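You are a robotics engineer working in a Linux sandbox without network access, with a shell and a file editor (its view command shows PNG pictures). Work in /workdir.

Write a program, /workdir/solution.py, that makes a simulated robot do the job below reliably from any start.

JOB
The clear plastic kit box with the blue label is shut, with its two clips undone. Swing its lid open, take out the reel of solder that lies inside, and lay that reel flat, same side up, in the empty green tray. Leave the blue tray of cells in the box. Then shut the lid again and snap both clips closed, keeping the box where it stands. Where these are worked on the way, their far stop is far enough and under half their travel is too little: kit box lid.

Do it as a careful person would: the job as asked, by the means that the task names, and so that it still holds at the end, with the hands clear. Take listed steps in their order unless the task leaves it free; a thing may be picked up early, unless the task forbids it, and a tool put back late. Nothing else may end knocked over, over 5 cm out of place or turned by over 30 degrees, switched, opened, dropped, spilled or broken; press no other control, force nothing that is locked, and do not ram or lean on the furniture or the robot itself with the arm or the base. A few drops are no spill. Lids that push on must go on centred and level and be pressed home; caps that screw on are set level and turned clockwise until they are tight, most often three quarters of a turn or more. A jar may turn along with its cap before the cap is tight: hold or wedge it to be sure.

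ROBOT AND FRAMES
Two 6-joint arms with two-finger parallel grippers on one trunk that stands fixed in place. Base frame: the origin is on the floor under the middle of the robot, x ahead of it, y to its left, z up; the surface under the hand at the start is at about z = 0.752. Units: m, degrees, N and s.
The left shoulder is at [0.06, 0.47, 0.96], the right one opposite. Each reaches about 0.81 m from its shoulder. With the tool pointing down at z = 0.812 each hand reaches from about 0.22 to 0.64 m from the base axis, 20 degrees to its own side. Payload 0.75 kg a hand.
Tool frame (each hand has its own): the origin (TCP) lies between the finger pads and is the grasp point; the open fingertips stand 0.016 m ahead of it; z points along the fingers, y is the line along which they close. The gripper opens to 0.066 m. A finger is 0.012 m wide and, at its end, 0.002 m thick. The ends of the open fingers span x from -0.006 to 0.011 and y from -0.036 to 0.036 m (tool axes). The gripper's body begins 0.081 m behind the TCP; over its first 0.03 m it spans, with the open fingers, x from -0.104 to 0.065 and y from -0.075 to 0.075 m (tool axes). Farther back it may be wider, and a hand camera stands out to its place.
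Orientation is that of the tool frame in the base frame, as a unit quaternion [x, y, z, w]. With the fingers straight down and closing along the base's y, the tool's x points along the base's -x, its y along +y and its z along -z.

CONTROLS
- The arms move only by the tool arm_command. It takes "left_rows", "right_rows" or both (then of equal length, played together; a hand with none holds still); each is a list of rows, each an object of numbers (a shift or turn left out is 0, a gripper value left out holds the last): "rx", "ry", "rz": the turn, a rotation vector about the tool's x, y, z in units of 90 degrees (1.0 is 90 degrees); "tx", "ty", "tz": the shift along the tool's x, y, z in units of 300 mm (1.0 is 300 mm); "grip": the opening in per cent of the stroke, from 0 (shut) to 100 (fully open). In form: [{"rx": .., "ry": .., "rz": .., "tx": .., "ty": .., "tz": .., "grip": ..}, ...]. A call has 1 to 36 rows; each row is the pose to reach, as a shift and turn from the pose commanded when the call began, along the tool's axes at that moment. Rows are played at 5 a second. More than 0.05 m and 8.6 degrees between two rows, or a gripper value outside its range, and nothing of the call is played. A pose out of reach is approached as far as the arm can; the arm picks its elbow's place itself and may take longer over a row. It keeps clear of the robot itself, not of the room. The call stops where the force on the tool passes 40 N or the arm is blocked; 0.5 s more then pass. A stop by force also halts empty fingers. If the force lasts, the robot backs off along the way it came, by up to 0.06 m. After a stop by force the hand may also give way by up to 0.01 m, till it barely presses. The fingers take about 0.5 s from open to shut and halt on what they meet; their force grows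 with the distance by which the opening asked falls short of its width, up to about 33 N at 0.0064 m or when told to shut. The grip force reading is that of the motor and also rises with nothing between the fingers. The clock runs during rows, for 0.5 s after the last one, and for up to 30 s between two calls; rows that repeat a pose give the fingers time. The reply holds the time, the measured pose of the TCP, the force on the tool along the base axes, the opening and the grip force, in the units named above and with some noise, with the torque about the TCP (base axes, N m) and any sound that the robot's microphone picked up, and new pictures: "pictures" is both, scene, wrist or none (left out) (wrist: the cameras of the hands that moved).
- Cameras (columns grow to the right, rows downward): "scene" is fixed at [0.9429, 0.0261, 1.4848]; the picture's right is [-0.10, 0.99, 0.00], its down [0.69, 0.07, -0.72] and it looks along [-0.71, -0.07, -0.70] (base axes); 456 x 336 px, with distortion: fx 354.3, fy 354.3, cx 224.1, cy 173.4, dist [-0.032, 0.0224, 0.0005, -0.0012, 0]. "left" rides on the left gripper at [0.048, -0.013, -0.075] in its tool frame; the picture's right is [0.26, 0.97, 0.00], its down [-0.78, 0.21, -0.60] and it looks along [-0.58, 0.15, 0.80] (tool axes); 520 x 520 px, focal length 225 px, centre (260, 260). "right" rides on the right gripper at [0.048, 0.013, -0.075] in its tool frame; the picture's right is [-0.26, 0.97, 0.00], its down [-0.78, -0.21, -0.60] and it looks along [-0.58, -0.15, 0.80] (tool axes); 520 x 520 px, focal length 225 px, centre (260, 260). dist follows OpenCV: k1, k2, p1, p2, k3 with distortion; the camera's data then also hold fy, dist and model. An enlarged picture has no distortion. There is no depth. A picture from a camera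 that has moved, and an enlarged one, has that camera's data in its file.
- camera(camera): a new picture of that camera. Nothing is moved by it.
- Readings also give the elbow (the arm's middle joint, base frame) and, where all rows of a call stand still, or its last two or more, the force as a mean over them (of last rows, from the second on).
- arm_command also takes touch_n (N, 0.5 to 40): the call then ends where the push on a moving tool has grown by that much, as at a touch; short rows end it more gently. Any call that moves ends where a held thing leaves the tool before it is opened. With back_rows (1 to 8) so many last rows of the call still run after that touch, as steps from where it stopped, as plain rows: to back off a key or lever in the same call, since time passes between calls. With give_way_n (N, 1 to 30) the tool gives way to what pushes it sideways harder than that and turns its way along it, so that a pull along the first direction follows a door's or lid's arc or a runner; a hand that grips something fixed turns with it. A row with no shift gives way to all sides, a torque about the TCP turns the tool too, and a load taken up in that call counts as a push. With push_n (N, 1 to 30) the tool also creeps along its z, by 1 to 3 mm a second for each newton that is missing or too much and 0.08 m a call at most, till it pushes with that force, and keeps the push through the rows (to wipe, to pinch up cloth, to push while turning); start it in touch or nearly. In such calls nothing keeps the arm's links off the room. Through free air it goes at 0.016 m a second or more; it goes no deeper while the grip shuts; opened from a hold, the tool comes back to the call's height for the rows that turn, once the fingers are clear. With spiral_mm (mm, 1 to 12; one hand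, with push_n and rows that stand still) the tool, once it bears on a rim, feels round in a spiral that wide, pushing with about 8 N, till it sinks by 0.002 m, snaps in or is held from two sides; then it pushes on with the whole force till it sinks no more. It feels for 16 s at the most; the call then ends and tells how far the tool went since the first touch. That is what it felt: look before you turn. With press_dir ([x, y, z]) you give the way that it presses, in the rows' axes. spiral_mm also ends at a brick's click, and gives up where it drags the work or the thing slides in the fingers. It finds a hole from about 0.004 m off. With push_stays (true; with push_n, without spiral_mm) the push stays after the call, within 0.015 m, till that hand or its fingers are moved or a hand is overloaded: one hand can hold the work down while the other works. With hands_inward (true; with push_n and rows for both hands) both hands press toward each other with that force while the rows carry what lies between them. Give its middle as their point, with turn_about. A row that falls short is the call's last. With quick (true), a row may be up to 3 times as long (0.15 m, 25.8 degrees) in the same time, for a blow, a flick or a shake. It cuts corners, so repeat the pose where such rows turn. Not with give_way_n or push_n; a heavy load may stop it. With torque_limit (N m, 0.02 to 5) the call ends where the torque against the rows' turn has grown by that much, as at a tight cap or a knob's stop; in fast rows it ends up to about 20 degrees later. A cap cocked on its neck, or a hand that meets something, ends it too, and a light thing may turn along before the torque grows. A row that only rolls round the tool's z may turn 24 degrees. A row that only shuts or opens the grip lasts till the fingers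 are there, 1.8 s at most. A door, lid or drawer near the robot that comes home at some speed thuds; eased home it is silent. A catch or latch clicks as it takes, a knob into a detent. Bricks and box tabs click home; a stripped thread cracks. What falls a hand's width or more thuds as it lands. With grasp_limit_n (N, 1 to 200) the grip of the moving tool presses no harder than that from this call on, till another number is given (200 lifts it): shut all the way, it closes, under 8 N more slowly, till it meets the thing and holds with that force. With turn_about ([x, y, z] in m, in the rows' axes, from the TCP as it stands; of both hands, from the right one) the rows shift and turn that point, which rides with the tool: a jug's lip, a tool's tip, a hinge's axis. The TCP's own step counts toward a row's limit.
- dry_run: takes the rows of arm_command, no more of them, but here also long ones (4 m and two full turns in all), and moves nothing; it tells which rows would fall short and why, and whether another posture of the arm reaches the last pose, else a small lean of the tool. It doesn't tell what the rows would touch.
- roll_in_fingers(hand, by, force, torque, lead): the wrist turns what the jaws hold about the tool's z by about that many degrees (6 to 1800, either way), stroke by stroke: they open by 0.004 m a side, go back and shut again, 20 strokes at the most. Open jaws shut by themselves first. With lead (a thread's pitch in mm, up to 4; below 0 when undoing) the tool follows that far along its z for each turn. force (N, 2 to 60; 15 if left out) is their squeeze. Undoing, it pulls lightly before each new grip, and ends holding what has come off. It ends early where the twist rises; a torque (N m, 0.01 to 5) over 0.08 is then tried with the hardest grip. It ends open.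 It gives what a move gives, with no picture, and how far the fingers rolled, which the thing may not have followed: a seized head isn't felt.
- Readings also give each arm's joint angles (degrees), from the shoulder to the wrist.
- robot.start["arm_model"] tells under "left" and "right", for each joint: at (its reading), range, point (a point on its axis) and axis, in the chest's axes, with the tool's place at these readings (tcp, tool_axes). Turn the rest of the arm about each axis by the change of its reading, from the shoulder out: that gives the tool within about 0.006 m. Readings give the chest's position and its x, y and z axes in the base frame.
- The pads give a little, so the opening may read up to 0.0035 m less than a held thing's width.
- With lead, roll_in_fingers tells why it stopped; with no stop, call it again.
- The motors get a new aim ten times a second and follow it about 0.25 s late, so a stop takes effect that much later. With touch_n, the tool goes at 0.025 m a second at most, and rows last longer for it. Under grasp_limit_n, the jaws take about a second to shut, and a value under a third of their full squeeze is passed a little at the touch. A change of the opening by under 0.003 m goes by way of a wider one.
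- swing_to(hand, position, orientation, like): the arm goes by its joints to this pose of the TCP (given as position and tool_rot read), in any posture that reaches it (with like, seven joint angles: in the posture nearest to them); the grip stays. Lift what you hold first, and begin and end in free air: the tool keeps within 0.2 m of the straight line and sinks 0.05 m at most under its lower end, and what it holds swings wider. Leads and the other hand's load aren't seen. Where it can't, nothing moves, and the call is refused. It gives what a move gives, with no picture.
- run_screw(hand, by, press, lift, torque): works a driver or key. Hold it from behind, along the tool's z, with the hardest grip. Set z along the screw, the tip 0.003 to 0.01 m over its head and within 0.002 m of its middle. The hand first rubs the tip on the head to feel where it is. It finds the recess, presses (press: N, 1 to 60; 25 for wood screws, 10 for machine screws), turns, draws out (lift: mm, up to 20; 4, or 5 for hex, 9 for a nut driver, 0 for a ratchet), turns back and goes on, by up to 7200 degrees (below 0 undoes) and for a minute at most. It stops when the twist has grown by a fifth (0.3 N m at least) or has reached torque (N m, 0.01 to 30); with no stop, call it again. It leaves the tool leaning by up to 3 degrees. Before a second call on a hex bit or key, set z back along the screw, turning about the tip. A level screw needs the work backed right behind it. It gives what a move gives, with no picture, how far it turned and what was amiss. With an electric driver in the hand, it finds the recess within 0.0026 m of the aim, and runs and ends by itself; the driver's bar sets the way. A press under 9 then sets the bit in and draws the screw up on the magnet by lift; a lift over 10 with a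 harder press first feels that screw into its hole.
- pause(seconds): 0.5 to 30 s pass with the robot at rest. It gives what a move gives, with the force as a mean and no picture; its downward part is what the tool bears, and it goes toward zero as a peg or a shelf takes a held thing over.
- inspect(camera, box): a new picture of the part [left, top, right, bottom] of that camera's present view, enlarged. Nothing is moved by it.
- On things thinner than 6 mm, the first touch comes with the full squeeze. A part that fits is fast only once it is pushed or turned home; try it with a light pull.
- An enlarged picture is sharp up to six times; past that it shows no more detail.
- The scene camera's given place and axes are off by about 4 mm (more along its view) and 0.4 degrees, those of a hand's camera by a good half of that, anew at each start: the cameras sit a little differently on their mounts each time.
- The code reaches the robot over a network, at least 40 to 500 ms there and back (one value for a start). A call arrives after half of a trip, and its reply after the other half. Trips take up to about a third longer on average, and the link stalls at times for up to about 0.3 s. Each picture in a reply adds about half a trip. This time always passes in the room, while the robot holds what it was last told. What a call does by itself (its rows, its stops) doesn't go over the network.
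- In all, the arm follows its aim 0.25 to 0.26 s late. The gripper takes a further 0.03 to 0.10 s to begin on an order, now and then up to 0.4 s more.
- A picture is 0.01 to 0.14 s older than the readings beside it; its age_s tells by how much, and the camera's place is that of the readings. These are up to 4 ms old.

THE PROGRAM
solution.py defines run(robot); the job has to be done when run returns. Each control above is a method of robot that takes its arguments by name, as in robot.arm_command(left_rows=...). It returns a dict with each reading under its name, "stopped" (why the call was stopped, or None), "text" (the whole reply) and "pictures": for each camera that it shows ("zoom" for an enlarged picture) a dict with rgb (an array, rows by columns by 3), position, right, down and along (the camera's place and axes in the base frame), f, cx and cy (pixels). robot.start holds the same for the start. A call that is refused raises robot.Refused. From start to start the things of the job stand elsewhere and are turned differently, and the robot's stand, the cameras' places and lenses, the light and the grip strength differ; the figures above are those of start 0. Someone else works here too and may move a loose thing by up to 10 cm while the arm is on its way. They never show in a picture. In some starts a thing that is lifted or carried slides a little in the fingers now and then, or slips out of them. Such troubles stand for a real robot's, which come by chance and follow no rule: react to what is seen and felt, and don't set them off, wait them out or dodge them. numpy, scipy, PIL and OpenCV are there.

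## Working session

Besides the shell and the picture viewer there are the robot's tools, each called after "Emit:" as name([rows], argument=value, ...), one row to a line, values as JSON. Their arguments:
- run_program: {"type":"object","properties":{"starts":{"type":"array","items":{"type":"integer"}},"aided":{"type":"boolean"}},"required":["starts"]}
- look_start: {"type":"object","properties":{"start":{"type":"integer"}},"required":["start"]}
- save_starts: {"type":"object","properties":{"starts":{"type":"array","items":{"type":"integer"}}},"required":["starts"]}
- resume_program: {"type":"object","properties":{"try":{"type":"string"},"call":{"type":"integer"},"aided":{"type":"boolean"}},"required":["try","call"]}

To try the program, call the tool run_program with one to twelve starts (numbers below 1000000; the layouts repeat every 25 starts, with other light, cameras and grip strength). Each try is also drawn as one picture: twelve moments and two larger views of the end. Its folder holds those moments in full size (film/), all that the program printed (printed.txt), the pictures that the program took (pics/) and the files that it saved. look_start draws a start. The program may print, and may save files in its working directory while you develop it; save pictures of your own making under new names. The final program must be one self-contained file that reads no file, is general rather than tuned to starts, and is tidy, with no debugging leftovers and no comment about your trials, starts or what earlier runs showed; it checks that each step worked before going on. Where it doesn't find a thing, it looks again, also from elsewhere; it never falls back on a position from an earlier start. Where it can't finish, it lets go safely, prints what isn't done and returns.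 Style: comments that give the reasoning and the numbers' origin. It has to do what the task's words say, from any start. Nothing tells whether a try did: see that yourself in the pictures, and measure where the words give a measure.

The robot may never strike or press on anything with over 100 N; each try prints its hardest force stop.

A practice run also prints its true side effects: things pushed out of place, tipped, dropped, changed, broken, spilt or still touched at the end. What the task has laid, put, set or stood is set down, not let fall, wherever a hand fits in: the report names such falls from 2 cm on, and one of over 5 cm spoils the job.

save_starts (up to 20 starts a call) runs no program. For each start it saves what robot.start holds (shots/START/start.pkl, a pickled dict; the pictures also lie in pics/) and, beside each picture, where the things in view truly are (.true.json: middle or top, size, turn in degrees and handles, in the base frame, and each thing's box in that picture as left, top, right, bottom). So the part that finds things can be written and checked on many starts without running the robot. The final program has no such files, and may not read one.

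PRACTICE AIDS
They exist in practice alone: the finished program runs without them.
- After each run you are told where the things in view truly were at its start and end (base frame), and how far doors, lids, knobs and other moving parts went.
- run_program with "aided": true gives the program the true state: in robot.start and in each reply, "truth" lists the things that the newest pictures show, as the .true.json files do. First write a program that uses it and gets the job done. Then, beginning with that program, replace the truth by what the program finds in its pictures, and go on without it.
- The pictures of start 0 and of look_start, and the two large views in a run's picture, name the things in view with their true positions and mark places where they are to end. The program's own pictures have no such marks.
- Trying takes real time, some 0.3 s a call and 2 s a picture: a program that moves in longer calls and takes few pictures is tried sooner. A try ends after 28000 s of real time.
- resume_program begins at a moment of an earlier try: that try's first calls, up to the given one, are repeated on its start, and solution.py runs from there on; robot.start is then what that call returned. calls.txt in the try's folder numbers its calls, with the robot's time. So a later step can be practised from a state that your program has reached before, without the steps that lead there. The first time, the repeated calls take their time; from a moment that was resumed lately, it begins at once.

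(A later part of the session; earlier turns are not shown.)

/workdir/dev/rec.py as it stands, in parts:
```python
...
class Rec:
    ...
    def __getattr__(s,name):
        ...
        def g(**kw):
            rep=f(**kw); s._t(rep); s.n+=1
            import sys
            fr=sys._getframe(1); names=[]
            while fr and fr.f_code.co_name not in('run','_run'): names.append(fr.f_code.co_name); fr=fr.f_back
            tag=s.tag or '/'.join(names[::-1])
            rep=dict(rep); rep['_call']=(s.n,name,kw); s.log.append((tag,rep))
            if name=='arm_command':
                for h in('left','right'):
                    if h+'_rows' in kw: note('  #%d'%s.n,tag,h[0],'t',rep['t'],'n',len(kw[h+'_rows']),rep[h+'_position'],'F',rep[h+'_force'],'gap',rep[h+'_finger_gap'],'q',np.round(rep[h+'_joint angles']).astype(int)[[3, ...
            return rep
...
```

```bash
cd /workdir; cat src/10_geom.py src/20_cam.py src/30_hand.py
```

```text
import copy

import cv2
import numpy as np
from scipy.ndimage import gaussian_filter, map_coordinates
from scipy.optimize import least_squares
from scipy.spatial.transform import Rotation

UP = np.array([0.0, 0.0, 1.0])
DESK = 0.752
FINGERS_DOWN = np.diag([-1.0, 1.0, -1.0])


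class Trouble(Exception):
    """A step can't be finished; the text says what was seen."""


# ---------------------------------------------------------------- geometry

def turn(axes, *degrees):
    return Rotation.from_euler(axes, degrees if len(axes) > 1 else degrees[0], degrees=True).as_matrix()


def spin(vector):
    return Rotation.from_rotvec(vector).as_matrix()


def spin_between(a, b):
    """Rotation vector, in a's axes, that takes orientation a to b."""
    return Rotation.from_matrix(a.T @ b).as_rotvec()


def nearest_rotation(m):
    u, _, v = np.linalg.svd(m)
    return u @ v


def aim(heading, lean):
    """Tool axes with the fingers leaning from straight down toward a heading, closing level."""
    return turn("ZY", heading, -lean) @ FINGERS_DOWN


def tipped(normal):
    """The least turn that takes straight up to this direction."""
    axis = np.cross(UP, normal)
    return spin(axis * np.arccos(np.clip(normal[2], -1, 1)) / max(np.linalg.norm(axis), 1e-9))


def bearing(vector):
    return np.degrees(np.arctan2(vector[1], vector[0]))


def wrap(degrees):
    return (degrees + 180.0) % 360.0 - 180.0


# ---------------------------------------------------------------- pictures

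class View:
    """A picture with the best known place and axes of its camera."""

    def __init__(self, picture, place=None, axes=None):
        self.rgb = np.asarray(picture["rgb"], np.float32)
        self.size = np.array(self.rgb.shape[1::-1])
        self.f = picture["f"]
        # Array indices count from the middle of the first pixel.
        self.centre = np.array([picture["cx"], picture["cy"]]) - 0.5
        self.radial = picture.get("dist", (0.0, 0.0))[:2]
        if place is None:
            place = np.array(picture["position"], float)
            axes = nearest_rotation(np.column_stack([picture[k] for k in ("right", "down", "along")]))
        self.place, self.axes = place, axes

    def stretch(self, xy):
        r2 = np.minimum((xy ** 2).sum(-1, keepdims=True), 2.0)
        return 1 + self.radial[0] * r2 + self.radial[1] * r2 ** 2

    def pixels(self, points):
        seen = (np.asarray(points) - self.place) @ self.axes
        xy = seen[..., :2] / np.maximum(seen[..., 2:], 1e-3)
        return self.centre + self.f * xy * self.stretch(xy)

    def on_level(self, pixels, z):
        """Where the rays through these pixels meet the level plane at height z."""
        xy = (np.asarray(pixels, float) - self.centre) / self.f
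        xy = xy / self.stretch(xy / self.stretch(xy))
        rays = np.concatenate([xy, np.ones_like(xy[..., :1])], -1) @ self.axes.T
        return self.place + rays * (z - self.place[2]) / np.minimum(rays[..., 2:], -1e-3)

    def holds(self, pixels, margin=2):
        return np.all((pixels >= margin) & (pixels <= self.size - 1 - margin), -1)

    def brightness(self):
        """Logarithmic, so that an edge is as strong in dim light as in bright."""
        return gaussian_filter(np.log(self.rgb.max(2) + 12), 0.6)


def sample(channel, pixels):
    return map_coordinates(channel, [pixels[..., 1], pixels[..., 0]], order=1, mode="nearest")


def find_edges(channel, pixels, normals, reach):
    """The steepest rise along each normal within reach: its pixel and its rise per pixel."""
    steps = np.arange(-reach - 0.5, reach + 0.51, 0.5)
    values = sample(channel, pixels[:, None] + steps[None, :, None] * normals[:, None])
    rise = values[:, 2:] - values[:, :-2]
    best = np.clip(rise.argmax(1), 1, rise.shape[1] - 2)
    before, peak, after = (rise[np.arange(len(best)), best + k] for k in (-1, 0, 1))
    between = np.clip((before - after) / np.minimum(before - 2 * peak + after, -1e-6), -2, 2)
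    return pixels + (steps[best + 1] + 0.25 * between)[:, None] * normals, peak


def fit_edges(project, start, spread, stages, steady=None):
    """Fit a model's outline to the edges in a picture.

    project(x) gives the outline's pixels for the unknowns x, and the pixels of points a little
    farther along it; the picture's channel rises to the right of that direction. spread is how
    far each unknown is expected to lie from steady (by default, from start). Each stage is
    (reach in pixels, finder), where finder(pixels, normals, reach) gives edges and weights.
    Returns x and, for each point of the outline, whether an edge was found right on it.
    """
    x = np.array(start, float)
    steady = x.copy() if steady is None else steady
    for reach, finder in stages:
        pixels, ahead = project(x)
        along = ahead - pixels
        along /= np.maximum(np.linalg.norm(along, axis=1, keepdims=True), 1e-9)
        normals = np.column_stack([-along[:, 1], along[:, 0]])
        edges, weights = finder(pixels, normals, reach)
        scatter = max(0.3, reach / 5)

        def misses(x):
            return ((project(x)[0] - edges) * normals).sum(1)

        def costs(x):
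            # Cauchy's loss: a stray edge pulls hardly at all. The prior stays quadratic.
            miss = misses(x) / scatter
            return np.r_[weights * np.sign(miss) * np.sqrt(np.log1p(miss ** 2)), (x - steady) / spread]

        x = least_squares(costs, x, x_scale=spread, max_nfev=15).x
    return x, (weights > 0.3) & (np.abs(misses(x)) < 1.0)


def outline(corners, count, closed=True, inset=0.1):
    """Points along a polygon's sides, clear of its corners, and points 1 mm farther on."""
    corners = np.asarray(corners, float)
    ends = np.roll(corners, -1, 0)
    points, ahead = [], []
    for a, b in list(zip(corners, ends))[:None if closed else -1]:
        points.append(a + (b - a) * np.linspace(inset, 1 - inset, count)[:, None])
        ahead.append(points[-1] + 0.001 * (b - a) / np.linalg.norm(b - a))
    return np.stack([np.vstack(points), np.vstack(ahead)])



class Eye:
    """A camera on a carrier whose pose is read with an error; shift and twist are what is known of it."""

    def __init__(self, robot, name, doubt):
        self.robot, self.name = robot, name
        self.doubt = np.repeat(doubt, 3)    # how far place (m) and axes (rad) may be off
        self.shift = np.zeros(3)            # the true place less the one that is read
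        self.twist = np.eye(3)              # the true axes in those that are read

    @property
    def place(self):
        return self.read_place + self.shift

    @property
    def axes(self):
        return self.read_axes @ self.twist

    def view_of(self, picture):
        return View(picture, self.place + self.axes @ self.mount[0], self.axes @ self.mount[1])

    def look(self, at=None):
        """A new picture; with points at, enlarged to the part round them."""
        if at is None:
            return self.view_of(self.robot.camera(camera=self.name)["pictures"][self.name])
        whole = self.view_of(self.robot.start["pictures"][self.name])
        pixels = np.clip(whole.pixels(at), 0, whole.size)
        middle = (pixels.min(0) + pixels.max(0)) / 2
        # A tenth of the picture is room for the errors of the pose; past six times there is no more detail.
        share = np.clip((np.ptp(pixels, axis=0) / whole.size).max() + 0.12, 1 / 6, 0.98)
        corner = np.clip(middle - share * whole.size / 2, 0, (1 - share) * whole.size)
        box = [int(v) for v in np.r_[corner, corner + share * whole.size]]
        return self.view_of(self.robot.inspect(camera=self.name, box=box)["pictures"]["zoom"])


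class Scene(Eye):
    def __init__(self, robot):
        # The task gives this camera's errors as 0.4 degrees and 4 mm, more along its view.
        super().__init__(robot, "scene", (0.007, 0.007))
        view = View(robot.start["pictures"]["scene"])
        self.read_place, self.read_axes, self.mount = view.place, view.axes, (np.zeros(3), np.eye(3))

# ---------------------------------------------------------------- a hand

# Shoulder to elbow, elbow to wrist and wrist to TCP, as in robot.start["arm_model"].
UPPER_ARM, FOREARM, WRIST = 0.3059, 0.300, 0.200
STRAIGHT_WRIST = np.array([[0.0, 0.0, 1.0], [0.0, 1.0, 0.0], [-1.0, 0.0, 0.0]])

# Friction makes each joint rest this far behind its command when it last moved up or down
# (waist, shoulder, elbow and the three of the wrist). At the shoulder that is some 2 cm of height.
LAG_RISING = np.radians([0.15, 0.72, 0.42, 0.25, 0.27, 0.27])
LAG_FALLING = np.radians([-0.20, -1.30, -0.60, -0.25, -0.27, -0.27])

# A finger's outline as the hand's camera sees it, in tool axes with y from the finger's pad:
# the outer edge on the camera's side, the end, and the inner edge on the far side.
FINGER_EDGES = np.array([[[14.47, 13.48, -12.0], [9.45, 3.50, 12.0]],
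                         [[6.50, 0.03, 15.03], [2.00, 0.03, 15.08]],
                         [[-1.68, 0.22, 12.0], [-20.49, 5.37, -40.0]]]) / 1000
# The middle of a fingertip's end, in the same axes.
FINGERTIP = np.array([0.004, 0.0, 0.015])
FULL_GAP = 0.066


class Hand(Eye):
    """One arm. Poses that go in and out are true ones, as far as its camera has told them."""

    def __init__(self, robot, name):
        # The task gives the readings' errors as some millimetres and 2 to 6 degrees.
        super().__init__(robot, name, (0.012, 0.05))
        self.side = 1.0 if name == "left" else -1.0
        self.shoulder = (np.array(robot.start["chest position"], float)
                         + robot.start["arm_model"][name]["point"][1])
        self.lag = np.zeros(6)
        self.read(robot.start)
        stated = View(robot.start["pictures"][name])
        self.stated_mount = ((stated.place - self.read_place) @ self.read_axes, self.read_axes.T @ stated.axes)
        self.mount = self.stated_mount

    def read(self, reply):
        self.reply = reply
        self.read_place = np.array(reply[self.name + "_position"], float)
        self.read_axes = Rotation.from_quat(reply[self.name + "_tool_rot"]).as_matrix()
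        self.joints = self.joints_for(self.read_place, self.read_axes)
        self.gap = reply[self.name + "_finger_gap"]

    # -- kinematics

    def pose_for(self, joints):
        upper = Rotation.from_euler("ZY", joints[:2]).as_matrix()
        fore = Rotation.from_euler("ZY", [joints[0], joints[1] + joints[2]]).as_matrix()
        axes = fore @ Rotation.from_euler("XYX", joints[3:]).as_matrix() @ STRAIGHT_WRIST
        return self.shoulder + UPPER_ARM * upper[:, 0] + FOREARM * fore[:, 0] + WRIST * axes[:, 2], axes

    def joints_for(self, place, axes):
        wrist = place - WRIST * axes[:, 2] - self.shoulder
        span = np.linalg.norm(wrist)
        elbow = np.arccos(np.clip((span ** 2 - UPPER_ARM ** 2 - FOREARM ** 2) / (2 * UPPER_ARM * FOREARM), -1, 1))
        waist = np.arctan2(wrist[1], wrist[0])
        lift = -np.arcsin(wrist[2] / span) - np.arctan2(FOREARM * np.sin(elbow), UPPER_ARM + FOREARM * np.cos(elbow))
        fore = Rotation.from_euler("ZY", [waist, lift + elbow]).as_matrix()
        return np.r_[waist, lift, elbow, Rotation.from_matrix(fore.T @ axes @ STRAIGHT_WRIST.T).as_euler("XYX")]

    def reaches(self, place, axes):
        """Whether the pose keeps 1 cm from full stretch, and 14 degrees from a straight wrist, which locks."""
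        joints = np.degrees(self.joints_for(place - self.shift, axes @ self.twist.T))
        return 22 < joints[2] < 150 and 14 < joints[4] < 120

    # -- motion

    def move(self, *poses, step=0.03, grip=None, pressing=False, **options):
        """Go through poses (place, axes) in straight lines, step metres a row.

        Each joint's command leads by its lag, so that the tool keeps to the line. pressing says
        that the last pose lies inside something, so that the arm is meant to end short of it.
        """
        start = self.joints
        origin, frame = self.pose_for(start + self.lag)
        track = [start]
        place, axes = self.read_place, self.read_axes
        for goal, goal_axes in poses:
            goal, goal_axes = goal - self.shift, goal_axes @ self.twist.T
            swing = spin_between(axes, goal_axes)
            # 4 rad for each metre keeps the turn of a row within the same share of its limit.
            count = int(max(1, np.ceil(np.linalg.norm(goal - place) / step), np.ceil(np.linalg.norm(swing) / min(0.11, 6 * step))))
            for share in np.arange(1, count + 1) / count:
                track.append(self.joints_for(place + (goal - place) * share, axes @ spin(swing * share)))
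            place, axes = goal, goal_axes
        track = np.array(track)
        lags, rest = [], start
        lag = np.clip(self.lag, LAG_FALLING, LAG_RISING)
        for joints in track[1:]:
            moving = np.abs(joints - rest) > np.radians(0.04)
            lag = np.where(moving, np.where(joints > rest, LAG_RISING, LAG_FALLING), lag)
            rest = np.where(moving, joints, rest)
            lags.append(lag)
        # The first row only takes up the slack; else the joints would set off one after another.
        commands = track + np.array(lags[:1] + lags)
        # A call takes 36 rows, each counted from the pose commanded when the call began.
        for part in np.array_split(commands, int(np.ceil(len(commands) / 36))):
            rows = []
            for command in part:
                place, axes = self.pose_for(command)
                values = np.r_[(place - origin) @ frame / 0.3, spin_between(frame, axes) / (np.pi / 2)]
                rows.append(dict(zip(("tx", "ty", "tz", "rx", "ry", "rz"), map(float, values))))
                if grip is not None:
                    rows[-1]["grip"] = float(100 * grip / FULL_GAP)
            self.read(self.robot.arm_command(**{self.name + "_rows": rows}, **options))
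            origin, frame = place, axes
            if self.reply["stopped"]:
                break
        self.lag = commands[-1] - self.joints
        if not pressing:
            moved = np.abs(self.joints - start) > np.radians(0.5)
            self.lag = np.where(moved, lag, np.clip(self.lag, LAG_FALLING, LAG_RISING))
        return self.reply

    def settle(self, place, axes, within=0.001, step=0.03, **options):
        """Go to a pose and correct what is left over."""
        self.move((place, axes), step=step, **options)
        for _ in range(2):
            if np.linalg.norm(self.place - place) > within:
                self.move((place, axes), step=0.01)

    def set_gap(self, gap, **options):
        self.read(self.robot.arm_command(**{self.name + "_rows": [{"grip": float(100 * gap / FULL_GAP)}]}, **options))

    def holds_reel(self):
        # The reel is 52 mm wide, and the pads give by up to 3.5 mm.
        return 0.04 < self.gap < 0.056

    # -- the hand's camera

    def look(self, at=None):
        # The pause lets the arm come to rest and gives the readings that go with the picture.
        self.read(self.robot.pause(seconds=0.5))
        return super().look(at)

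    def finger_outline(self, gap):
        sides = []
        for sign in (-1, 1):
            for edge, count in zip((FINGER_EDGES + [0, gap / 2, 0]) * [1, sign, 1], (12, 4, 14)):
                sides.append(outline(edge[::sign], count, closed=False, inset=0))
        return np.concatenate(sides, 1)

    def calibrate(self):
        """Find how the camera sits on the hand from the open fingers, dark against any ground."""
        views = [View(reply["pictures"][self.name]) for reply in (self.robot.start, self.robot.camera(camera=self.name))]
        channels = [view.brightness() for view in views]
        points = self.finger_outline(FULL_GAP)
        view = views[0]

        def project(x):
            view.place, view.axes = self.stated_mount[0] + x[:3], spin(x[3:]) @ self.stated_mount[1]
            return np.tile(view.pixels(points), (1, len(views), 1))

        def finder(pixels, normals, reach):
            found = [find_edges(*part, reach) for part in
                     zip(channels, np.split(pixels, len(views)), np.split(normals, len(views)))]
            edges, rise = (np.concatenate(part) for part in zip(*found))
            return edges, np.clip(rise / 0.3, 0, 1)

        # The task gives the mount's errors as some 2.5 mm and 0.25 degrees.
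        x, _ = fit_edges(project, np.zeros(6), np.array([0.003] * 3 + [0.004] * 3),
                         [(reach, finder) for reach in (18, 14, 9, 5, 3, 3)])
        self.mount = (self.stated_mount[0] + x[:3], spin(x[3:]) @ self.stated_mount[1])
```

```bash
cd /workdir; cat src/40_box.py
```

```text
# ---------------------------------------------------------------- the box and the tray

def rectangle(length, width):
    return np.array([[-1, -1, 0], [1, -1, 0], [1, 1, 0], [-1, 1, 0]]) * [length / 2, width / 2, 0]


def patches(mask):
    """The convex outlines of a mask's largest patches."""
    found, _ = cv2.findContours(mask.astype(np.uint8), cv2.RETR_EXTERNAL, cv2.CHAIN_APPROX_NONE)
    return [cv2.convexHull(p)[:, 0] for p in sorted(found, key=cv2.contourArea, reverse=True)[:8]
            if cv2.contourArea(p) > 40]


def colours(view):
    return np.moveaxis(cv2.GaussianBlur(view.rgb, (0, 0), 0.8), 2, 0)


class Thing:
    """Something level and rectangular that is known by its colour."""

    def __init__(self, place, yaw):
        self.place, self.yaw = np.array([place[0], place[1], self.HEIGHT]), yaw

    def at(self, points):
        return self.place + np.asarray(points, float) @ turn("z", self.yaw).T

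    def local(self, points):
        return (points - self.place) @ turn("z", self.yaw)

    def moved(self, x):
        other = copy.copy(self)
        other.place, other.yaw = self.place + [x[0], x[1], 0], self.yaw + np.degrees(x[2])
        return other


# The box's own frame: the origin is the middle of the label on the shut lid, x runs along the
# hinge and y from the clips to the hinge. Sizes are measured in enlarged pictures.
HINGE = np.array([0.0, 0.0825, -0.0075])
CLIP_X = 0.047


class Box(Thing):
    """The lid is clear, so its blue label is what the cameras go by."""

    HEIGHT, SIDES = DESK + 0.0405, (0.094, 0.0508)
    lid = 0.0

    def edges(self, camera):
        points = outline(rectangle(*self.SIDES)[::1 if self.lid < 90 else -1], 24)
        return self.at((points - HINGE) @ turn("x", -self.lid).T + HINGE)

    def tint(self, view):
        """The pixels of the thing's colour, a channel that rises out of it, and where its rim may lie."""
        red, green, blue = colours(view)
        mask = (blue - red > 0.2 * (blue + red) + 8) & (blue > green)
        # Beside a true edge of the label lies the whitish lid, not a dark finger.
        ink = np.percentile(red[mask], 30) if mask.any() else 0
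        return mask, red - blue, red > 1.5 * ink + 10

    @staticmethod
    def seen(hits):
        """A good part of each of the four sides is needed for the label's distance and slant."""
        return hits.min() >= 0.25 and hits.mean() >= 0.6


class Tray(Thing):
    """The green tray; its own frame begins in the middle of its rim."""

    HEIGHT, SIDES = DESK + 0.0225, (0.1305, 0.0905)
    WALL, FLOOR = 0.003, DESK + 0.002

    def edges(self, camera):
        # Where a wall's outside faces the camera, the green ends at its foot, else at its rim.
        rim = self.at(outline(rectangle(*self.SIDES), 24, inset=0.13))
        facing = ((camera - rim[0]) * np.cross(rim[1] - rim[0], UP)).sum(1) > 0
        return rim - facing[:, None] * (self.HEIGHT - DESK) * UP

    def tint(self, view):
        red, green, blue = colours(view)
        greenness = (green - np.maximum(red, blue)) / (green + 20)
        return greenness > 0.1, -100 * greenness, greenness < 0.1

    @staticmethod
    def seen(hits):
        """Three sides place a tray of known size; the held reel or the picture's rim may hide the fourth."""
        return np.sort(hits)[1] >= 0.2 and hits.mean() >= 0.35


def centre_of(patch):
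    moments = cv2.moments(patch)
    return np.array([moments["m10"], moments["m01"]]) / moments["m00"]


def edge_stages(view, patch, channel, beside):
    """Edge finders for a coloured patch: first on its filled outline, which hides any print, then finely."""
    filled = np.ones(channel.shape, np.float32)
    cv2.fillConvexPoly(filled, patch, 0.0)

    def finder(image, least):
        def find(pixels, normals, reach):
            edges, rise = find_edges(image, pixels, normals, reach)
            outside = sample(beside.astype(np.float32), edges + 3 * normals) > 0.5
            return edges, 1.0 * ((rise > least) & outside & view.holds(edges, 3))
        return find

    coarse, fine = finder(gaussian_filter(filled, 1.0), 0.1), finder(channel, 1.5)
    size = np.sqrt(cv2.contourArea(patch))
    return [(max(3, size * share), coarse) for share in (0.4, 0.25, 0.12, 0.05)] + [(3, fine), (2.5, fine)]


def register(eye, thing, loose):
    """Lay a thing's outline on an enlarged picture of it, and correct the eye's pose by it.

    A loose thing is itself shifted and turned to fit; else all of the difference is the eye's.
    Returns the thing where it was seen, or None.
    """
    view = eye.look(at=thing.edges(eye.place)[0])
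    camera = view.place

    def project(x):
        axes = eye.read_axes @ spin(x[6:])
        view.place, view.axes = eye.read_place + x[3:6] + axes @ eye.mount[0], axes @ eye.mount[1]
        return view.pixels(thing.moved(x).edges(camera))

    known = np.r_[0, 0, 0, eye.shift, spin_between(np.eye(3), eye.twist)]
    spread = np.r_[[0.05, 0.05, 0.3] if loose else [1e-5] * 3, eye.doubt]
    mask, channel, beside = thing.tint(view)
    for patch in patches(mask)[:2]:
        # Begin with the middle of the outline's visible part on the middle of the patch.
        pixels = np.clip(project(known)[0], 0, view.size - 1).astype(np.float32)
        expected = cv2.convexHull(pixels)
        if not 0.3 < cv2.contourArea(patch) / (cv2.contourArea(expected) + 1) < 3:
            continue
        height = thing.edges(camera)[0, :, 2].mean()
        seen, meant = view.on_level([centre_of(patch), centre_of(expected)], height)
        start = known.copy()
        start[[0, 1] if loose else [3, 4]] += (seen - meant)[:2] * (1 if loose else -1)
        x, hits = fit_edges(project, start, spread, edge_stages(view, patch, channel, beside), known)
        # A fit that needs over three times the eye's own error belongs to something else, or the thing has moved.
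        if thing.seen(hits.reshape(4, -1).mean(1)) and np.all(np.abs(x[3:]) < 3.5 * eye.doubt):
            if isinstance(eye, Hand):
                eye.shift, eye.twist = x[3:6], spin(x[6:])
            return thing.moved(x)
    return None


def find(kind, eye):
    """Look all over an eye's picture for a patch of the right colour and size, then look closely."""
    view = eye.look()
    for patch in patches(kind((0, 0), 0).tint(view)[0]):
        middle, sides, yaw = cv2.minAreaRect(view.on_level(patch, kind.HEIGHT)[:, :2].astype(np.float32))
        sizes = np.sort(sides)[::-1] / kind.SIDES
        # Up to a third may be hidden, and the tray's walls add to its outline.
        if np.all((sizes > 0.65) & (sizes < 1.7)) and np.hypot(*middle) < 1.0:
            yaw = (yaw + (0 if sides[0] > sides[1] else 90) + 90) % 180 - 90
            thing = register(eye, kind(middle, yaw), loose=True)
            if thing:
                return thing
    return None


# ---------------------------------------------------------------- the reel

REEL_RADIUS, REEL_HEIGHT = 0.026, 0.026


class Reel:
    """The middle of the reel's upper flange, a white disc, and the way it faces."""

    def __init__(self, top, normal=UP):
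        self.top, self.normal = top, normal

    @property
    def tilt(self):
        return np.degrees(np.arccos(min(1.0, self.normal[2])))

    def rim(self):
        angles = -np.linspace(0, 2 * np.pi, 72, endpoint=False) - np.array([[0.0], [0.02]])
        circle = REEL_RADIUS * np.stack([np.cos(angles), np.sin(angles), 0 * angles], -1)
        return self.top + circle @ tipped(self.normal).T


def whiteness(view):
    return gaussian_filter(np.log(view.rgb.min(2) + 12), 1.0)


def white_discs(view, near, reach):
    """Middles of bright level discs of the reel's size round a place, the clearest first."""
    steps = np.arange(-reach - 0.03, reach + 0.03, 0.001)
    grid = near + np.stack(np.meshgrid(steps, steps, [0.0]), -1)[:, :, 0]
    pixels = view.pixels(grid)
    slopes = np.array(np.gradient(gaussian_filter(sample(whiteness(view), pixels), 1.3)))
    # Only the direction of a slope counts, once it stands out of the grain (2 % a millimetre).
    slopes *= view.holds(pixels) / np.maximum(np.hypot(*slopes), 0.02)
    offsets = np.mgrid[-30:31, -30:31]
    distance = np.hypot(*offsets) + 1e-9
    ring = np.abs(distance - 1000 * REEL_RADIUS) < 2
    score = sum(cv2.filter2D(slope, -1, -offset / distance * ring / ring.sum(), borderType=cv2.BORDER_CONSTANT)
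                for slope, offset in zip(slopes, offsets))
    peaks = (score == cv2.dilate(score, np.ones((21, 21)))) & (score > 0.35)
    return grid[peaks][np.argsort(-score[peaks])[:3]]


def fit_reel(view, guess):
    """The reel near a guess; the flange's ellipse gives its distance and its slant. None if it isn't there."""
    channel = whiteness(view)

    def reel_for(x):
        return Reel(guess.top + x[:3], spin([x[3], x[4], 0]) @ guess.normal)

    def finder(pixels, normals, reach):
        edges, rise = find_edges(channel, pixels, normals, reach)
        return edges, 1.0 * ((rise > 0.015) & view.holds(edges, 3))

    size = np.ptp(view.pixels(guess.rim()[0]), axis=0).mean()
    x, hits = fit_edges(lambda x: view.pixels(reel_for(x).rim()), np.zeros(5), np.array([0.01] * 3 + [0.15] * 2),
                        [(max(3, size * share), finder) for share in (0.12, 0.08, 0.05, 0.03, 0.02, 0.015)])
    return reel_for(x) if hits.mean() > 0.5 else None


def find_reel(eye, near, reach):
    """The reel, lying within reach of a place."""
    near = np.array([near[0], near[1], DESK + 0.002 + REEL_HEIGHT])
    view = eye.look(at=near + rectangle(2 * reach + 0.06, 2 * reach + 0.06))
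    for top in white_discs(view, near, reach):
        reel = fit_reel(view, Reel(top))
        if reel and abs(reel.top[2] - near[2]) < 0.02:
            return reel
    return None
```

```bash
cd /workdir; cat src/50_job.py; cat dev/lg.py
```

```text
# ---------------------------------------------------------------- the job

# The point of the pads that holds the reel's upper flange; the tips then reach 14 mm below it.
PINCH = np.array([0.0045, 0.0, 0.0])
# The box's rim stands 35 mm over the reel's foot. Carrying just over it keeps any fall short.
CARRY = 0.046


class Job:
    def __init__(self, robot):
        self.robot = robot
        self.scene = Scene(robot)
        self.left, self.right = Hand(robot, "left"), Hand(robot, "right")
        self.box = self.tray = None

    # -- poses at the box

    def finger_at(self, hand, point, lean, gap=FULL_GAP):
        """The pose that has the lower fingertip at a point of the box's frame.

        Each hand leans in from its own side, one finger over the other, so that the lower one
        lies flat like a spatula and the camera sees the label between the two.
        """
        axes = turn("xz", -hand.side * lean, self.box.yaw) @ FINGERS_DOWN
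        return self.box.at(point) - axes @ (FINGERTIP + [0, hand.side * gap / 2, 0]), axes

    def on_arc(self, hand, angle, out=0.0):
        """The pose that bears the lid at this angle, or lies so far out from there."""
        # The right finger goes under a clip, which reaches from 165 to 177 mm from the hinge: deeper
        # in, it would catch on the lid's skirt. The left bears the lid's top between the clips.
        x, radius = (0.0, 0.152 + out) if hand is self.left else (-CLIP_X, 0.168 + out)
        y, z = radius * np.cos(np.radians(angle)), radius * np.sin(np.radians(angle))
        # Low down, a lean of over 65 degrees would bring the gripper's rail onto the desk.
        return self.finger_at(hand, HINGE + [x, -y, z], np.interp(z, [-0.01, 0.01, 0.04, 0.07], [65, 69, 78, 85]))

    def sweep(self, hand, first, last, step=0.015):
        angles = np.linspace(first, last, 2 + int(abs(last - first) / 10))
        hand.move(*[self.on_arc(hand, angle) for angle in angles[1:]], step=step)

    def park(self, hand):
        hand.move(self.finger_at(hand, [0, hand.side * 0.23, 0.15], 45), grip=FULL_GAP)

    # -- looking

    def search(self, what, finder, hands):
        """Look with the scene camera; failing that, with free hands from several places."""
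        found = finder(self.scene)
        for x, heading in ((0.28, 25), (0.40, 25), (0.48, 0), (0.33, 60)):
            for hand in hands:
                if found:
                    return found
                hand.move((np.array([x, hand.side * 0.2, 1.02]), aim(-hand.side * heading, 10)), grip=FULL_GAP)
                # The move may also have cleared the scene camera's view.
                found = finder(self.scene) or finder(hand)
        if not found:
            raise Trouble(f"no camera finds {what}")
        return found

    def sight(self, hand, point, lean, gap=FULL_GAP):
        """Go to a pose near the work and correct the hand there by the label."""
        # Should the label not show from the first place, it may from 2 cm higher and farther back.
        for offset in ([0, 0, 0], [-0.01, hand.side * 0.01, 0.02]):
            hand.move(self.finger_at(hand, np.add(point, offset), lean, gap), grip=gap)
            if register(hand, self.box, loose=False):
                return True
        return False

    # -- the lid

    def reach_clip(self):
        """Bring the right finger before a clip and the left behind the lid. False if the box isn't as found."""
        left, right = self.left, self.right
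        views = {left: [0, 0.15, 0.08], right: [-CLIP_X, -0.125, 0.05]}
        for hand, point in views.items():
            hand.move(self.finger_at(hand, np.add(point, [0, hand.side * 0.04, 0.1]), 45),
                      self.finger_at(hand, point, 65), grip=FULL_GAP)
            hand.calibrate()
        if not all(self.sight(hand, point, 65) for hand, point in views.items()):
            return False
        # The hinge's friction holds the lid between about 77 and 96 degrees; past that it falls open.
        left.move(self.on_arc(left, 130), self.on_arc(left, 108))
        # The clip's end is at y = -95 mm and its hook at z = -10 mm.
        before = [-CLIP_X, -0.110, -0.019]
        shift = right.shift
        if not self.sight(right, before, 65) or np.linalg.norm(right.shift - shift) > 0.006:
            return False
        right.settle(*self.finger_at(right, before, 65), step=0.01)
        return True

    def open_lid(self):
        left, right = self.left, self.right
        for _ in range(4):
            self.box = self.search("the kit box", lambda eye: find(Box, eye), (left, right))
            if self.reach_clip():
                right.move(self.on_arc(right, -4), self.on_arc(right, 4), step=0.006)
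                self.sweep(right, 4, 101)
                right.move(self.on_arc(right, 70))
                self.park(right)
                self.sweep(left, 108, 178)
                self.sweep(left, 178, 189, step=0.005)
                left.move(self.on_arc(left, 187, out=0.04), step=0.008)
                left.move(self.finger_at(left, [0, 0.30, 0.07], 55))
                left.look(at=self.box.at(rectangle(0.094, 0.05) + [0, 0.165, -0.017]))
                self.park(left)
                return
            for hand in (right, left):
                hand.move((hand.place + [0, hand.side * 0.03, 0.06], hand.axes))
                self.park(hand)
        raise Trouble("the lid won't open")

    def shut_lid(self):
        left, right = self.left, self.right
        left.move(self.finger_at(left, [0, 0.30, 0.07], 55), self.on_arc(left, 187, out=0.04))
        left.move(self.on_arc(left, 189), step=0.008)
        right.move(self.on_arc(right, 70))
        self.sweep(left, 189, 73)
        left.move(self.on_arc(left, 110, out=0.02))
        self.sweep(right, 70, 6)
        right.move(self.on_arc(right, -4), step=0.002)
        right.move(self.finger_at(right, [-CLIP_X, -0.11, -0.019], 65), step=0.01)
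        if not self.sight(right, [-CLIP_X, -0.125, 0.05], 65):
            raise Trouble("the lid isn't seen to lie shut")

    # -- the reel

    def carrier(self):
        """The hand nearest to the tray, and the lean that takes it there with 2 cm to spare."""
        distance, hand = min(((np.linalg.norm((self.tray.place - h.shoulder)[:2]), h)
                              for h in (self.left, self.right)), key=lambda pair: pair[0])
        spare = (distance + 0.02 - 0.595) / WRIST
        # Past 40 degrees the hand's camera would come down on the box's rim.
        return hand, float(np.clip(np.degrees(np.arcsin(np.clip(spare, 0, 1))), 22, 40))

    def grip_axes(self, hand, top, lean):
        """A heading for the hand that reaches the reel and leaves the fingers most room."""
        def merit(heading):
            axes = aim(heading, lean)
            if not all(hand.reaches(top + rise * UP, axes) for rise in (0, CARRY)):
                return -np.inf
            fingers = top + 0.04 * np.outer([-1, 1], axes[:, 1])
            room = 0.012
            for thing, sides in ((self.box, (0.18, 0.158)), (self.tray, self.tray.SIDES)):
                past = (np.abs(thing.local(fingers)[:, :2]) - np.array(sides) / 2).max(1)
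                inside = (np.abs(thing.local(top)[:2]) < np.array(sides) / 2).all()
                room = min(room, (-past if inside else past).min())
            return room - 0.00005 * abs(heading + hand.side * 20)

        heading = max(-hand.side * np.arange(-40, 91, 5), key=merit)
        return aim(heading, lean) if np.isfinite(merit(heading)) else None

    def pick(self, hand, reel, lean):
        """Close in on the reel by looks from ever nearer, grip it and lift it. False if it isn't held."""
        axes = self.grip_axes(hand, reel.top, lean)
        if axes is None:
            raise Trouble("the reel lies out of reach")
        for back in (0.11, 0.04, 0.04, 0.04):
            hand.move((reel.top - axes @ (PINCH + [0, 0, back]), axes), grip=FULL_GAP)
            was, reel = reel, find_reel(hand, reel.top, 0.04)
            if not reel:
                return False
            # The flange's slant also shows how far the hand itself is off level.
            axes = tipped(reel.normal) @ aim(bearing(axes[:, 2]), lean) if back > 0.1 else axes
            if back < 0.1 and np.linalg.norm(reel.top - was.top) < 0.008:
                break
        grip = reel.top - axes @ PINCH
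        hand.settle(grip, axes, within=0.002, step=0.008)
        hand.set_gap(0.0)
        if not hand.holds_reel():
            hand.set_gap(FULL_GAP)
            hand.move((grip + 0.06 * UP, axes))
            return False
        self.source = (grip, axes)
        self.held = Reel((reel.top - hand.place) @ hand.axes, reel.normal @ hand.axes)
        hand.move((grip + CARRY * UP, axes), step=0.01)
        return hand.holds_reel()

    def set_down_pose(self, hand, lean):
        """The pose that has the held reel flat in the middle of the tray; None if that is out of reach."""
        top = self.tray.at([0, 0, Tray.FLOOR + REEL_HEIGHT - Tray.HEIGHT])
        # Should the reach need it, a reel let down on its edge from up to 12 degrees settles flat.
        for more in (0, 4, 8, 12):
            axes = self.grip_axes(hand, top, lean + more)
            if axes is not None:
                return top - axes @ self.held.top, axes
        return None

    def lay(self, hand):
        """Carry the reel to the tray and set it down there. False if it was lost or had to be put back."""
        for _ in range(5):
            lean = np.degrees(np.arctan2(-self.held.normal[0], -self.held.normal[2]))
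            pose = self.set_down_pose(hand, lean)
            if pose is None:
                break
            hand.move((pose[0] + CARRY * UP, pose[1]), step=0.02)
            if not hand.holds_reel():
                return False
            # The reel may have slid in the fingers, and the tray may have been moved.
            guess = Reel(hand.place + hand.axes @ self.held.top, hand.axes @ self.held.normal)
            reel = fit_reel(hand.look(at=guess.rim()[0]), guess)
            if reel:
                self.held = Reel((reel.top - hand.place) @ hand.axes, reel.normal @ hand.axes)
            tray = register(hand, self.tray, loose=True)
            if not tray:
                self.tray = self.search("the green tray", lambda eye: find(Tray, eye), [self.other(hand)])
                continue
            moved, self.tray = np.linalg.norm(tray.place - self.tray.place), tray
            pose = self.set_down_pose(hand, lean)
            if moved < 0.02 and pose is not None:
                hand.settle(pose[0] + 0.03 * UP, pose[1], within=0.002, step=0.01)
                return self.release(hand, *pose)
        hand.move((self.source[0] + CARRY * UP, self.source[1]), step=0.02)
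        self.release(hand, *self.source)
        return False

    def release(self, hand, place, axes):
        # Aiming 2 mm too deep makes sure that the reel rests before the fingers open, by 5 mm a side.
        hand.move((place - 0.002 * UP, axes), step=0.005)
        held = hand.holds_reel()
        hand.set_gap(0.061)
        hand.move((place + 0.04 * UP, axes), step=0.01)
        return held

    def lies_in_tray(self, hand):
        hand.move((self.tray.place - 0.14 * hand.axes[:, 2], hand.axes), grip=FULL_GAP)
        self.tray = register(hand, self.tray, loose=True) or self.tray
        reel = find_reel(hand, self.tray.place, 0.05)
        if not reel:
            return False
        room = np.array(Tray.SIDES) / 2 - REEL_RADIUS
        # On the rim, the reel would lie 20 mm too high or some 20 degrees aslant.
        return (np.all(np.abs(self.tray.local(reel.top)[:2]) < room) and reel.tilt < 10
                and abs(reel.top[2] - Tray.FLOOR - REEL_HEIGHT) < 0.008)

    def other(self, hand):
        return self.right if hand is self.left else self.left

    def look_for_reel(self, hand, lean, near):
        axes = aim(-hand.side * 20, lean)
        place = near - 0.17 * axes[:, 2]
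        if hand.reaches(place, axes):
            hand.move((place, axes), grip=FULL_GAP)
            reel = find_reel(hand, near, 0.1)
            if reel:
                return reel
        self.park(hand)
        return self.search("the reel", lambda eye: find_reel(eye, near, 0.2), (hand, self.other(hand)))

    def move_reel(self):
        # The hands' errors depend on their posture, so those found at the lid are kept for the lid.
        kept = [(hand, hand.shift, hand.twist) for hand in (self.left, self.right)]
        near = self.box.place
        for _ in range(6):
            self.tray = self.search("the green tray", lambda eye: find(Tray, eye), (self.left, self.right))
            hand, lean = self.carrier()
            reel = self.look_for_reel(hand, lean, near)
            done = self.pick(hand, reel, lean) and self.lay(hand) and self.lies_in_tray(hand)
            near = hand.place * [1, 1, 0] + self.box.place * UP
            hand.move((hand.place + 0.03 * UP, hand.axes), grip=FULL_GAP)
            self.park(hand)
            if done:
                for hand, shift, twist in kept:
                    hand.shift, hand.twist = shift, twist
                return
        raise Trouble("the reel isn't seen to lie flat in the tray")

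    # -- the clips

    def snap(self, x):
        """Fold a clip down and press it home while the left hand holds the lid and the box."""
        left, right = self.left, self.right
        # Beside the label, in line with the push. The arm gives about 1 mm a newton.
        left.move(self.finger_at(left, [1.35 * x, 0, 0.02], 45, 0))
        left.move(self.finger_at(left, [1.35 * x, 0, -0.014], 45, 0), step=0.006, pressing=True)
        if not self.sight(right, [-0.012, -0.095, 0.045], 24, 0):
            return False
        # At this lean the back of the shut fingers stands upright, 2 mm ahead of their middle: the
        # tip folds the clip down on its way past, and that broad face then presses it in at any height.
        right.settle(*self.finger_at(right, [x, -0.092, 0.008], 24, 0), step=0.015)
        clicked = False
        # The shut clip's lip lies at y = -88 mm; the rest of the way is for the arm's give.
        for y in (-0.092, -0.089, -0.086, -0.083, -0.080):
            reply = right.move(self.finger_at(right, [x, y, -0.024], 24, 0), step=0.004, pressing=True)
            clicked = "click" in str(reply.get("heard"))
            if clicked:
                break
        right.move(*[self.finger_at(right, [x, -0.107, z], 24, 0) for z in (-0.02, 0.02)], step=0.012)
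        left.move(self.finger_at(left, [1.35 * x, 0, 0.025], 45, 0), step=0.012)
        return clicked

    def snap_clips(self):
        if not self.sight(self.left, [0, 0.08, 0.06], 45, 0):
            raise Trouble("the left hand doesn't see the label")
        self.look_at_clips()
        for x in (-CLIP_X, CLIP_X):
            if not (self.snap(x) or self.snap(x)):
                raise Trouble("a clip doesn't click home")
        self.park(self.left)
        self.look_at_clips()

    def look_at_clips(self):
        self.right.move(self.finger_at(self.right, [-0.03, -0.09, 0.10], 10), grip=FULL_GAP)
        self.right.look(at=self.box.at([[-0.06, -0.1, 0], [0.06, -0.1, 0], [-0.05, 0.03, 0], [0.05, 0.03, 0]]))


def run(robot):
    job = Job(robot)
    steps = [("open the lid", job.open_lid), ("lay the reel in the tray", job.move_reel),
             ("shut the lid", job.shut_lid), ("snap the clips", job.snap_clips)]
    try:
        while steps:
            steps[0][1]()
            steps.pop(0)
    except (Trouble, robot.Refused) as why:
        print(f"Stopped: {why}. Not done: {', '.join(name for name, _ in steps)}.")
    if job.box:
        job.park(job.left)
        job.park(job.right)
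import pickle,glob,numpy as np,cv2
from PIL import Image, ImageDraw
def load(run):
    log=pickle.load(open(f'/workdir/runs/{run}/log.pkl','rb'))
    for t,r in log:
        for p in (r.get('pictures') or {}).values():
            if isinstance(p['rgb'],bytes): p['rgb']=cv2.imdecode(np.frombuffer(p['rgb'],np.uint8),1)[...,::-1].copy()
    return log
def pics(run,tag=None,cam=None):
    out=[]
    for t,r in load(run):
        for c,p in (r.get('pictures') or {}).items():
            if (tag is None or t==tag or (isinstance(tag,(list,tuple)) and t in tag)) and (cam is None or c==cam): out.append((t,c,p,r))
    return out
def show(ims,cols=4,size=390,labels=None,out='/workdir/dev/w.png',aspect=1.0):
    n=len(ims); rows=(n+cols-1)//cols; hh=int(size*aspect)
    W=Image.new('RGB',(size*cols,hh*rows))
    for i,a in enumerate(ims):
        im=Image.fromarray(np.ascontiguousarray(a).astype(np.uint8)).convert('RGB'); k=min(size/im.size[0],hh/im.size[1]); im=im.resize((int(im.size[0]*k),int(im.size[1]*k)),Image.LANCZOS)
        if labels: ImageDraw.Draw(im).text((3,3),str(labels[i]),fill=(255,255,0))
        W.paste(im,(size*(i%cols),hh*(i//cols)))
    W.save(out)
def lib():
    import types
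    m=types.ModuleType('m'); src=''.join(open(f).read() for f in sorted(glob.glob('/workdir/src/*.py'))); exec(compile(src,'src','exec'),m.__dict__); return m
def last():
    return sorted(glob.glob('/workdir/runs/*'))[-1].split('/')[-1]
class Replay:
    "feeds logged replies back"
    def __init__(s,run,i=1): s.log=load(run); s.start=s.log[0][1]; s.i=i
    def __getattr__(s,name):
        def g(**kw):
            while s.log[s.i][1]['_call'][1]!=name: s.i+=1
            s.i+=1; return s.log[s.i-1][1]
        return g
```

```bash
cd /workdir; sed -i "s/and 'allow' not in k and k not in(/and 'allow' not in k and 'stops' not in k and k not in(/" dev/rec.py; ls runs runs/013_start3 runs/013_start3/film; cat runs/013_start3/printed.txt | head -30; grep -v '^  #' runs/013_start3/notes.txt | cut -c1-200 | head -60
```

```text
runs:
003_start0
004_start1
004_start12
004_start14
004_start17
004_start19
004_start3
004_start5
004_start8
005_start0
006_start12
006_start13
006_start9
007_start0
007_start13
008_start0
009_start0
010_start0
011_start0
011_start1
012_start0
012_start1
013_start17
013_start3
013_start8

runs/013_start3:
calls.txt
film
film.png
log.pkl
notes.txt
pics
printed.txt
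solution.py

runs/013_start3/film:
00_0s.png
01_19s.png
02_33s.png
03_62s.png
04_81s.png
05_97s.png
06_112s.png
07_138s.png
08_168s.png
09_194s.png
10_217s.png
11_262s.png
Stopped: the lid isn't seen to lie shut. Not done: shut the lid, snap the clips.
> 2 register scene -> Box [ 0.3722 -0.0331] -0.1
> 9 register l[[-3.6  3.8 -7.6] [-1.5  0.5  0.3]] -> Box [ 0.3722 -0.0331] -0.1
> 12 register r[[-8.3 15.3 -4.8] [0.7 3.1 0.1]] -> Box [ 0.3722 -0.0331] -0.1
> 16 register r[[-23.5 -34.3  19.2] [-0.1  3.4  0.1]] -> Box [ 0.3722 -0.0331] -0.1
> 22 register scene -> Box [ 0.3724 -0.0332] -0.1
> 29 register l[[-3.9  3.6 -7.8] [-1.6  0.5  0.2]] -> Box [ 0.3724 -0.0332] -0.1
> 32 register r[[-9.2 15.4 -4.8] [ 0.7  3.  -0.2]] -> Box [ 0.3724 -0.0332] -0.1
> 36 register r[[-9.8 15.6 -2.1] [ 0.3  3.2 -0. ]] -> Box [ 0.3724 -0.0332] -0.1
> 48 open_lid -> None
   T lid -0.0 clips [79.6, 79.6] box [0.371, -0.045, 0.769] 3.0 reel [[0.407, -0.052, 0.766], 1] tray [0.609, -0.042, 0.754]
> 51 register scene -> Tray [ 0.601  -0.0414] 26.0
> 54 fit_reel -> Reel [ 0.4402 -0.0508  0.8164] tilt 0.0
> 54 fit_reel -> None
> 54 fit_reel -> None
> 56 fit_reel -> Reel [0.3768 0.0933 0.7876] tilt 0.0
> 59 fit_reel -> None
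> 59 pick r[[-9.8 15.6 -2.1] [ 0.3  3.2 -0. ]] -> False
   T lid -0.0 clips [79.6, 79.6] box [0.371, -0.045, 0.769] 3.0 reel [[0.407, -0.052, 0.766], 1] tray None
> 64 register scene -> Tray [ 0.6    -0.0419] 25.9
> 67 fit_reel -> Reel [0.3565 0.1086 0.7581] tilt 0.0
> 67 fit_reel -> None
> 67 fit_reel -> None
> 69 fit_reel -> Reel [0.3764 0.0926 0.7865] tilt 0.0
> 72 fit_reel -> None
> 72 pick r[[-9.8 15.6 -2.1] [ 0.3  3.2 -0. ]] -> False
   T lid -0.0 clips [79.6, 79.6] box [0.371, -0.045, 0.769] 3.0 reel [[0.407, -0.052, 0.766], 1] tray None
> 77 register scene -> Tray [ 0.6001 -0.0422] 26.0
> 80 fit_reel -> Reel [0.3573 0.1096 0.7568] tilt 0.0
> 80 fit_reel -> None
> 80 fit_reel -> None
> 82 fit_reel -> Reel [0.3771 0.0934 0.7879] tilt 0.0
> 85 fit_reel -> Reel [0.3641 0.1122 0.7669] tilt 0.0
> 88 fit_reel -> Reel [0.3706 0.112  0.7699] tilt 0.0
> 93 pick r[[-9.8 15.6 -2.1] [ 0.3  3.2 -0. ]] -> True
   T lid -0.0 clips [79.6, 79.5] box [0.371, -0.046, 0.769] 3.0 reel [[0.406, -0.053, 0.766], 1] tray None
> 97 fit_reel -> Reel [ 0.5987 -0.0409  0.8383] tilt 2.5
> 99 register r[[-9.8 15.6 -2.1] [ 0.3  3.2 -0. ]] -> None
> 101 register scene -> Tray [ 0.5996 -0.0447] 25.9
> 104 fit_reel -> Reel [ 0.5989 -0.0443  0.8223] tilt 1.7
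> 106 register r[[ -7.9  15.7 -10.4] [-2.2 -0.7  1.9]] -> Tray [ 0.5669 -0.0418] 24.2
> 109 fit_reel -> Reel [ 0.5657 -0.0432  0.8189] tilt 1.7
> 111 register r[[-10.   15.3  -5.9] [ 1.4  0.1 -0.8]] -> Tray [ 0.6027 -0.0303] 23.9
> 114 fit_reel -> Reel [ 0.6055 -0.0284  0.8371] tilt 1.6
> 116 register r[[-10.   15.3  -5.9] [ 1.4  0.1 -0.8]] -> None
> 118 register scene -> Tray [ 0.6014 -0.044 ] 25.8
> 121 fit_reel -> Reel [ 0.598  -0.0448  0.8126] tilt 1.7
> 123 register r[[-10.   15.3  -5.9] [ 1.4  0.1 -0.8]] -> None
> 125 register scene -> Tray [ 0.5992 -0.0448] 26.0
> 129 lay r[[-10.   15.3  -5.9] [ 1.4  0.1 -0.8]] -> False
   T lid -0.0 clips [79.6, 79.5] box [0.381, -0.068, 0.769] -8.0 reel [[0.415, -0.081, 0.766], 1] tray None
> 134 register scene -> Tray [0.535  0.0138] 5.1
> 137 fit_reel -> Reel [0.3755 0.1158 0.7635] tilt 0.0
> 140 fit_reel -> Reel [0.3795 0.1123 0.7635] tilt 0.0
> 143 fit_reel -> Reel [0.3801 0.1094 0.7648] tilt 0.0
> 146 pick l[[-3.9  3.6 -7.8] [-1.6  0.5  0.2]] -> True
   T lid -0.0 clips [79.6, 79.5] box [0.381, -0.068, 0.769] -8.0 reel [[0.415, -0.081, 0.766], 1] tray None
> 150 fit_reel -> Reel [0.5343 0.0128 0.8268] tilt 2.0
> 152 register l[[-4.2  3.5  0.8] [-0.5 -1.5 -0.2]] -> Tray [0.5406 0.0221] 6.2
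> 156 lay l[[-4.2  3.5  0.8] [-0.5 -1.5 -0.2]] -> True
   T lid -0.0 clips [79.6, 79.5] box [0.381, -0.068, 0.769] -8.0 reel [[0.415, -0.081, 0.766], 1] tray None
```

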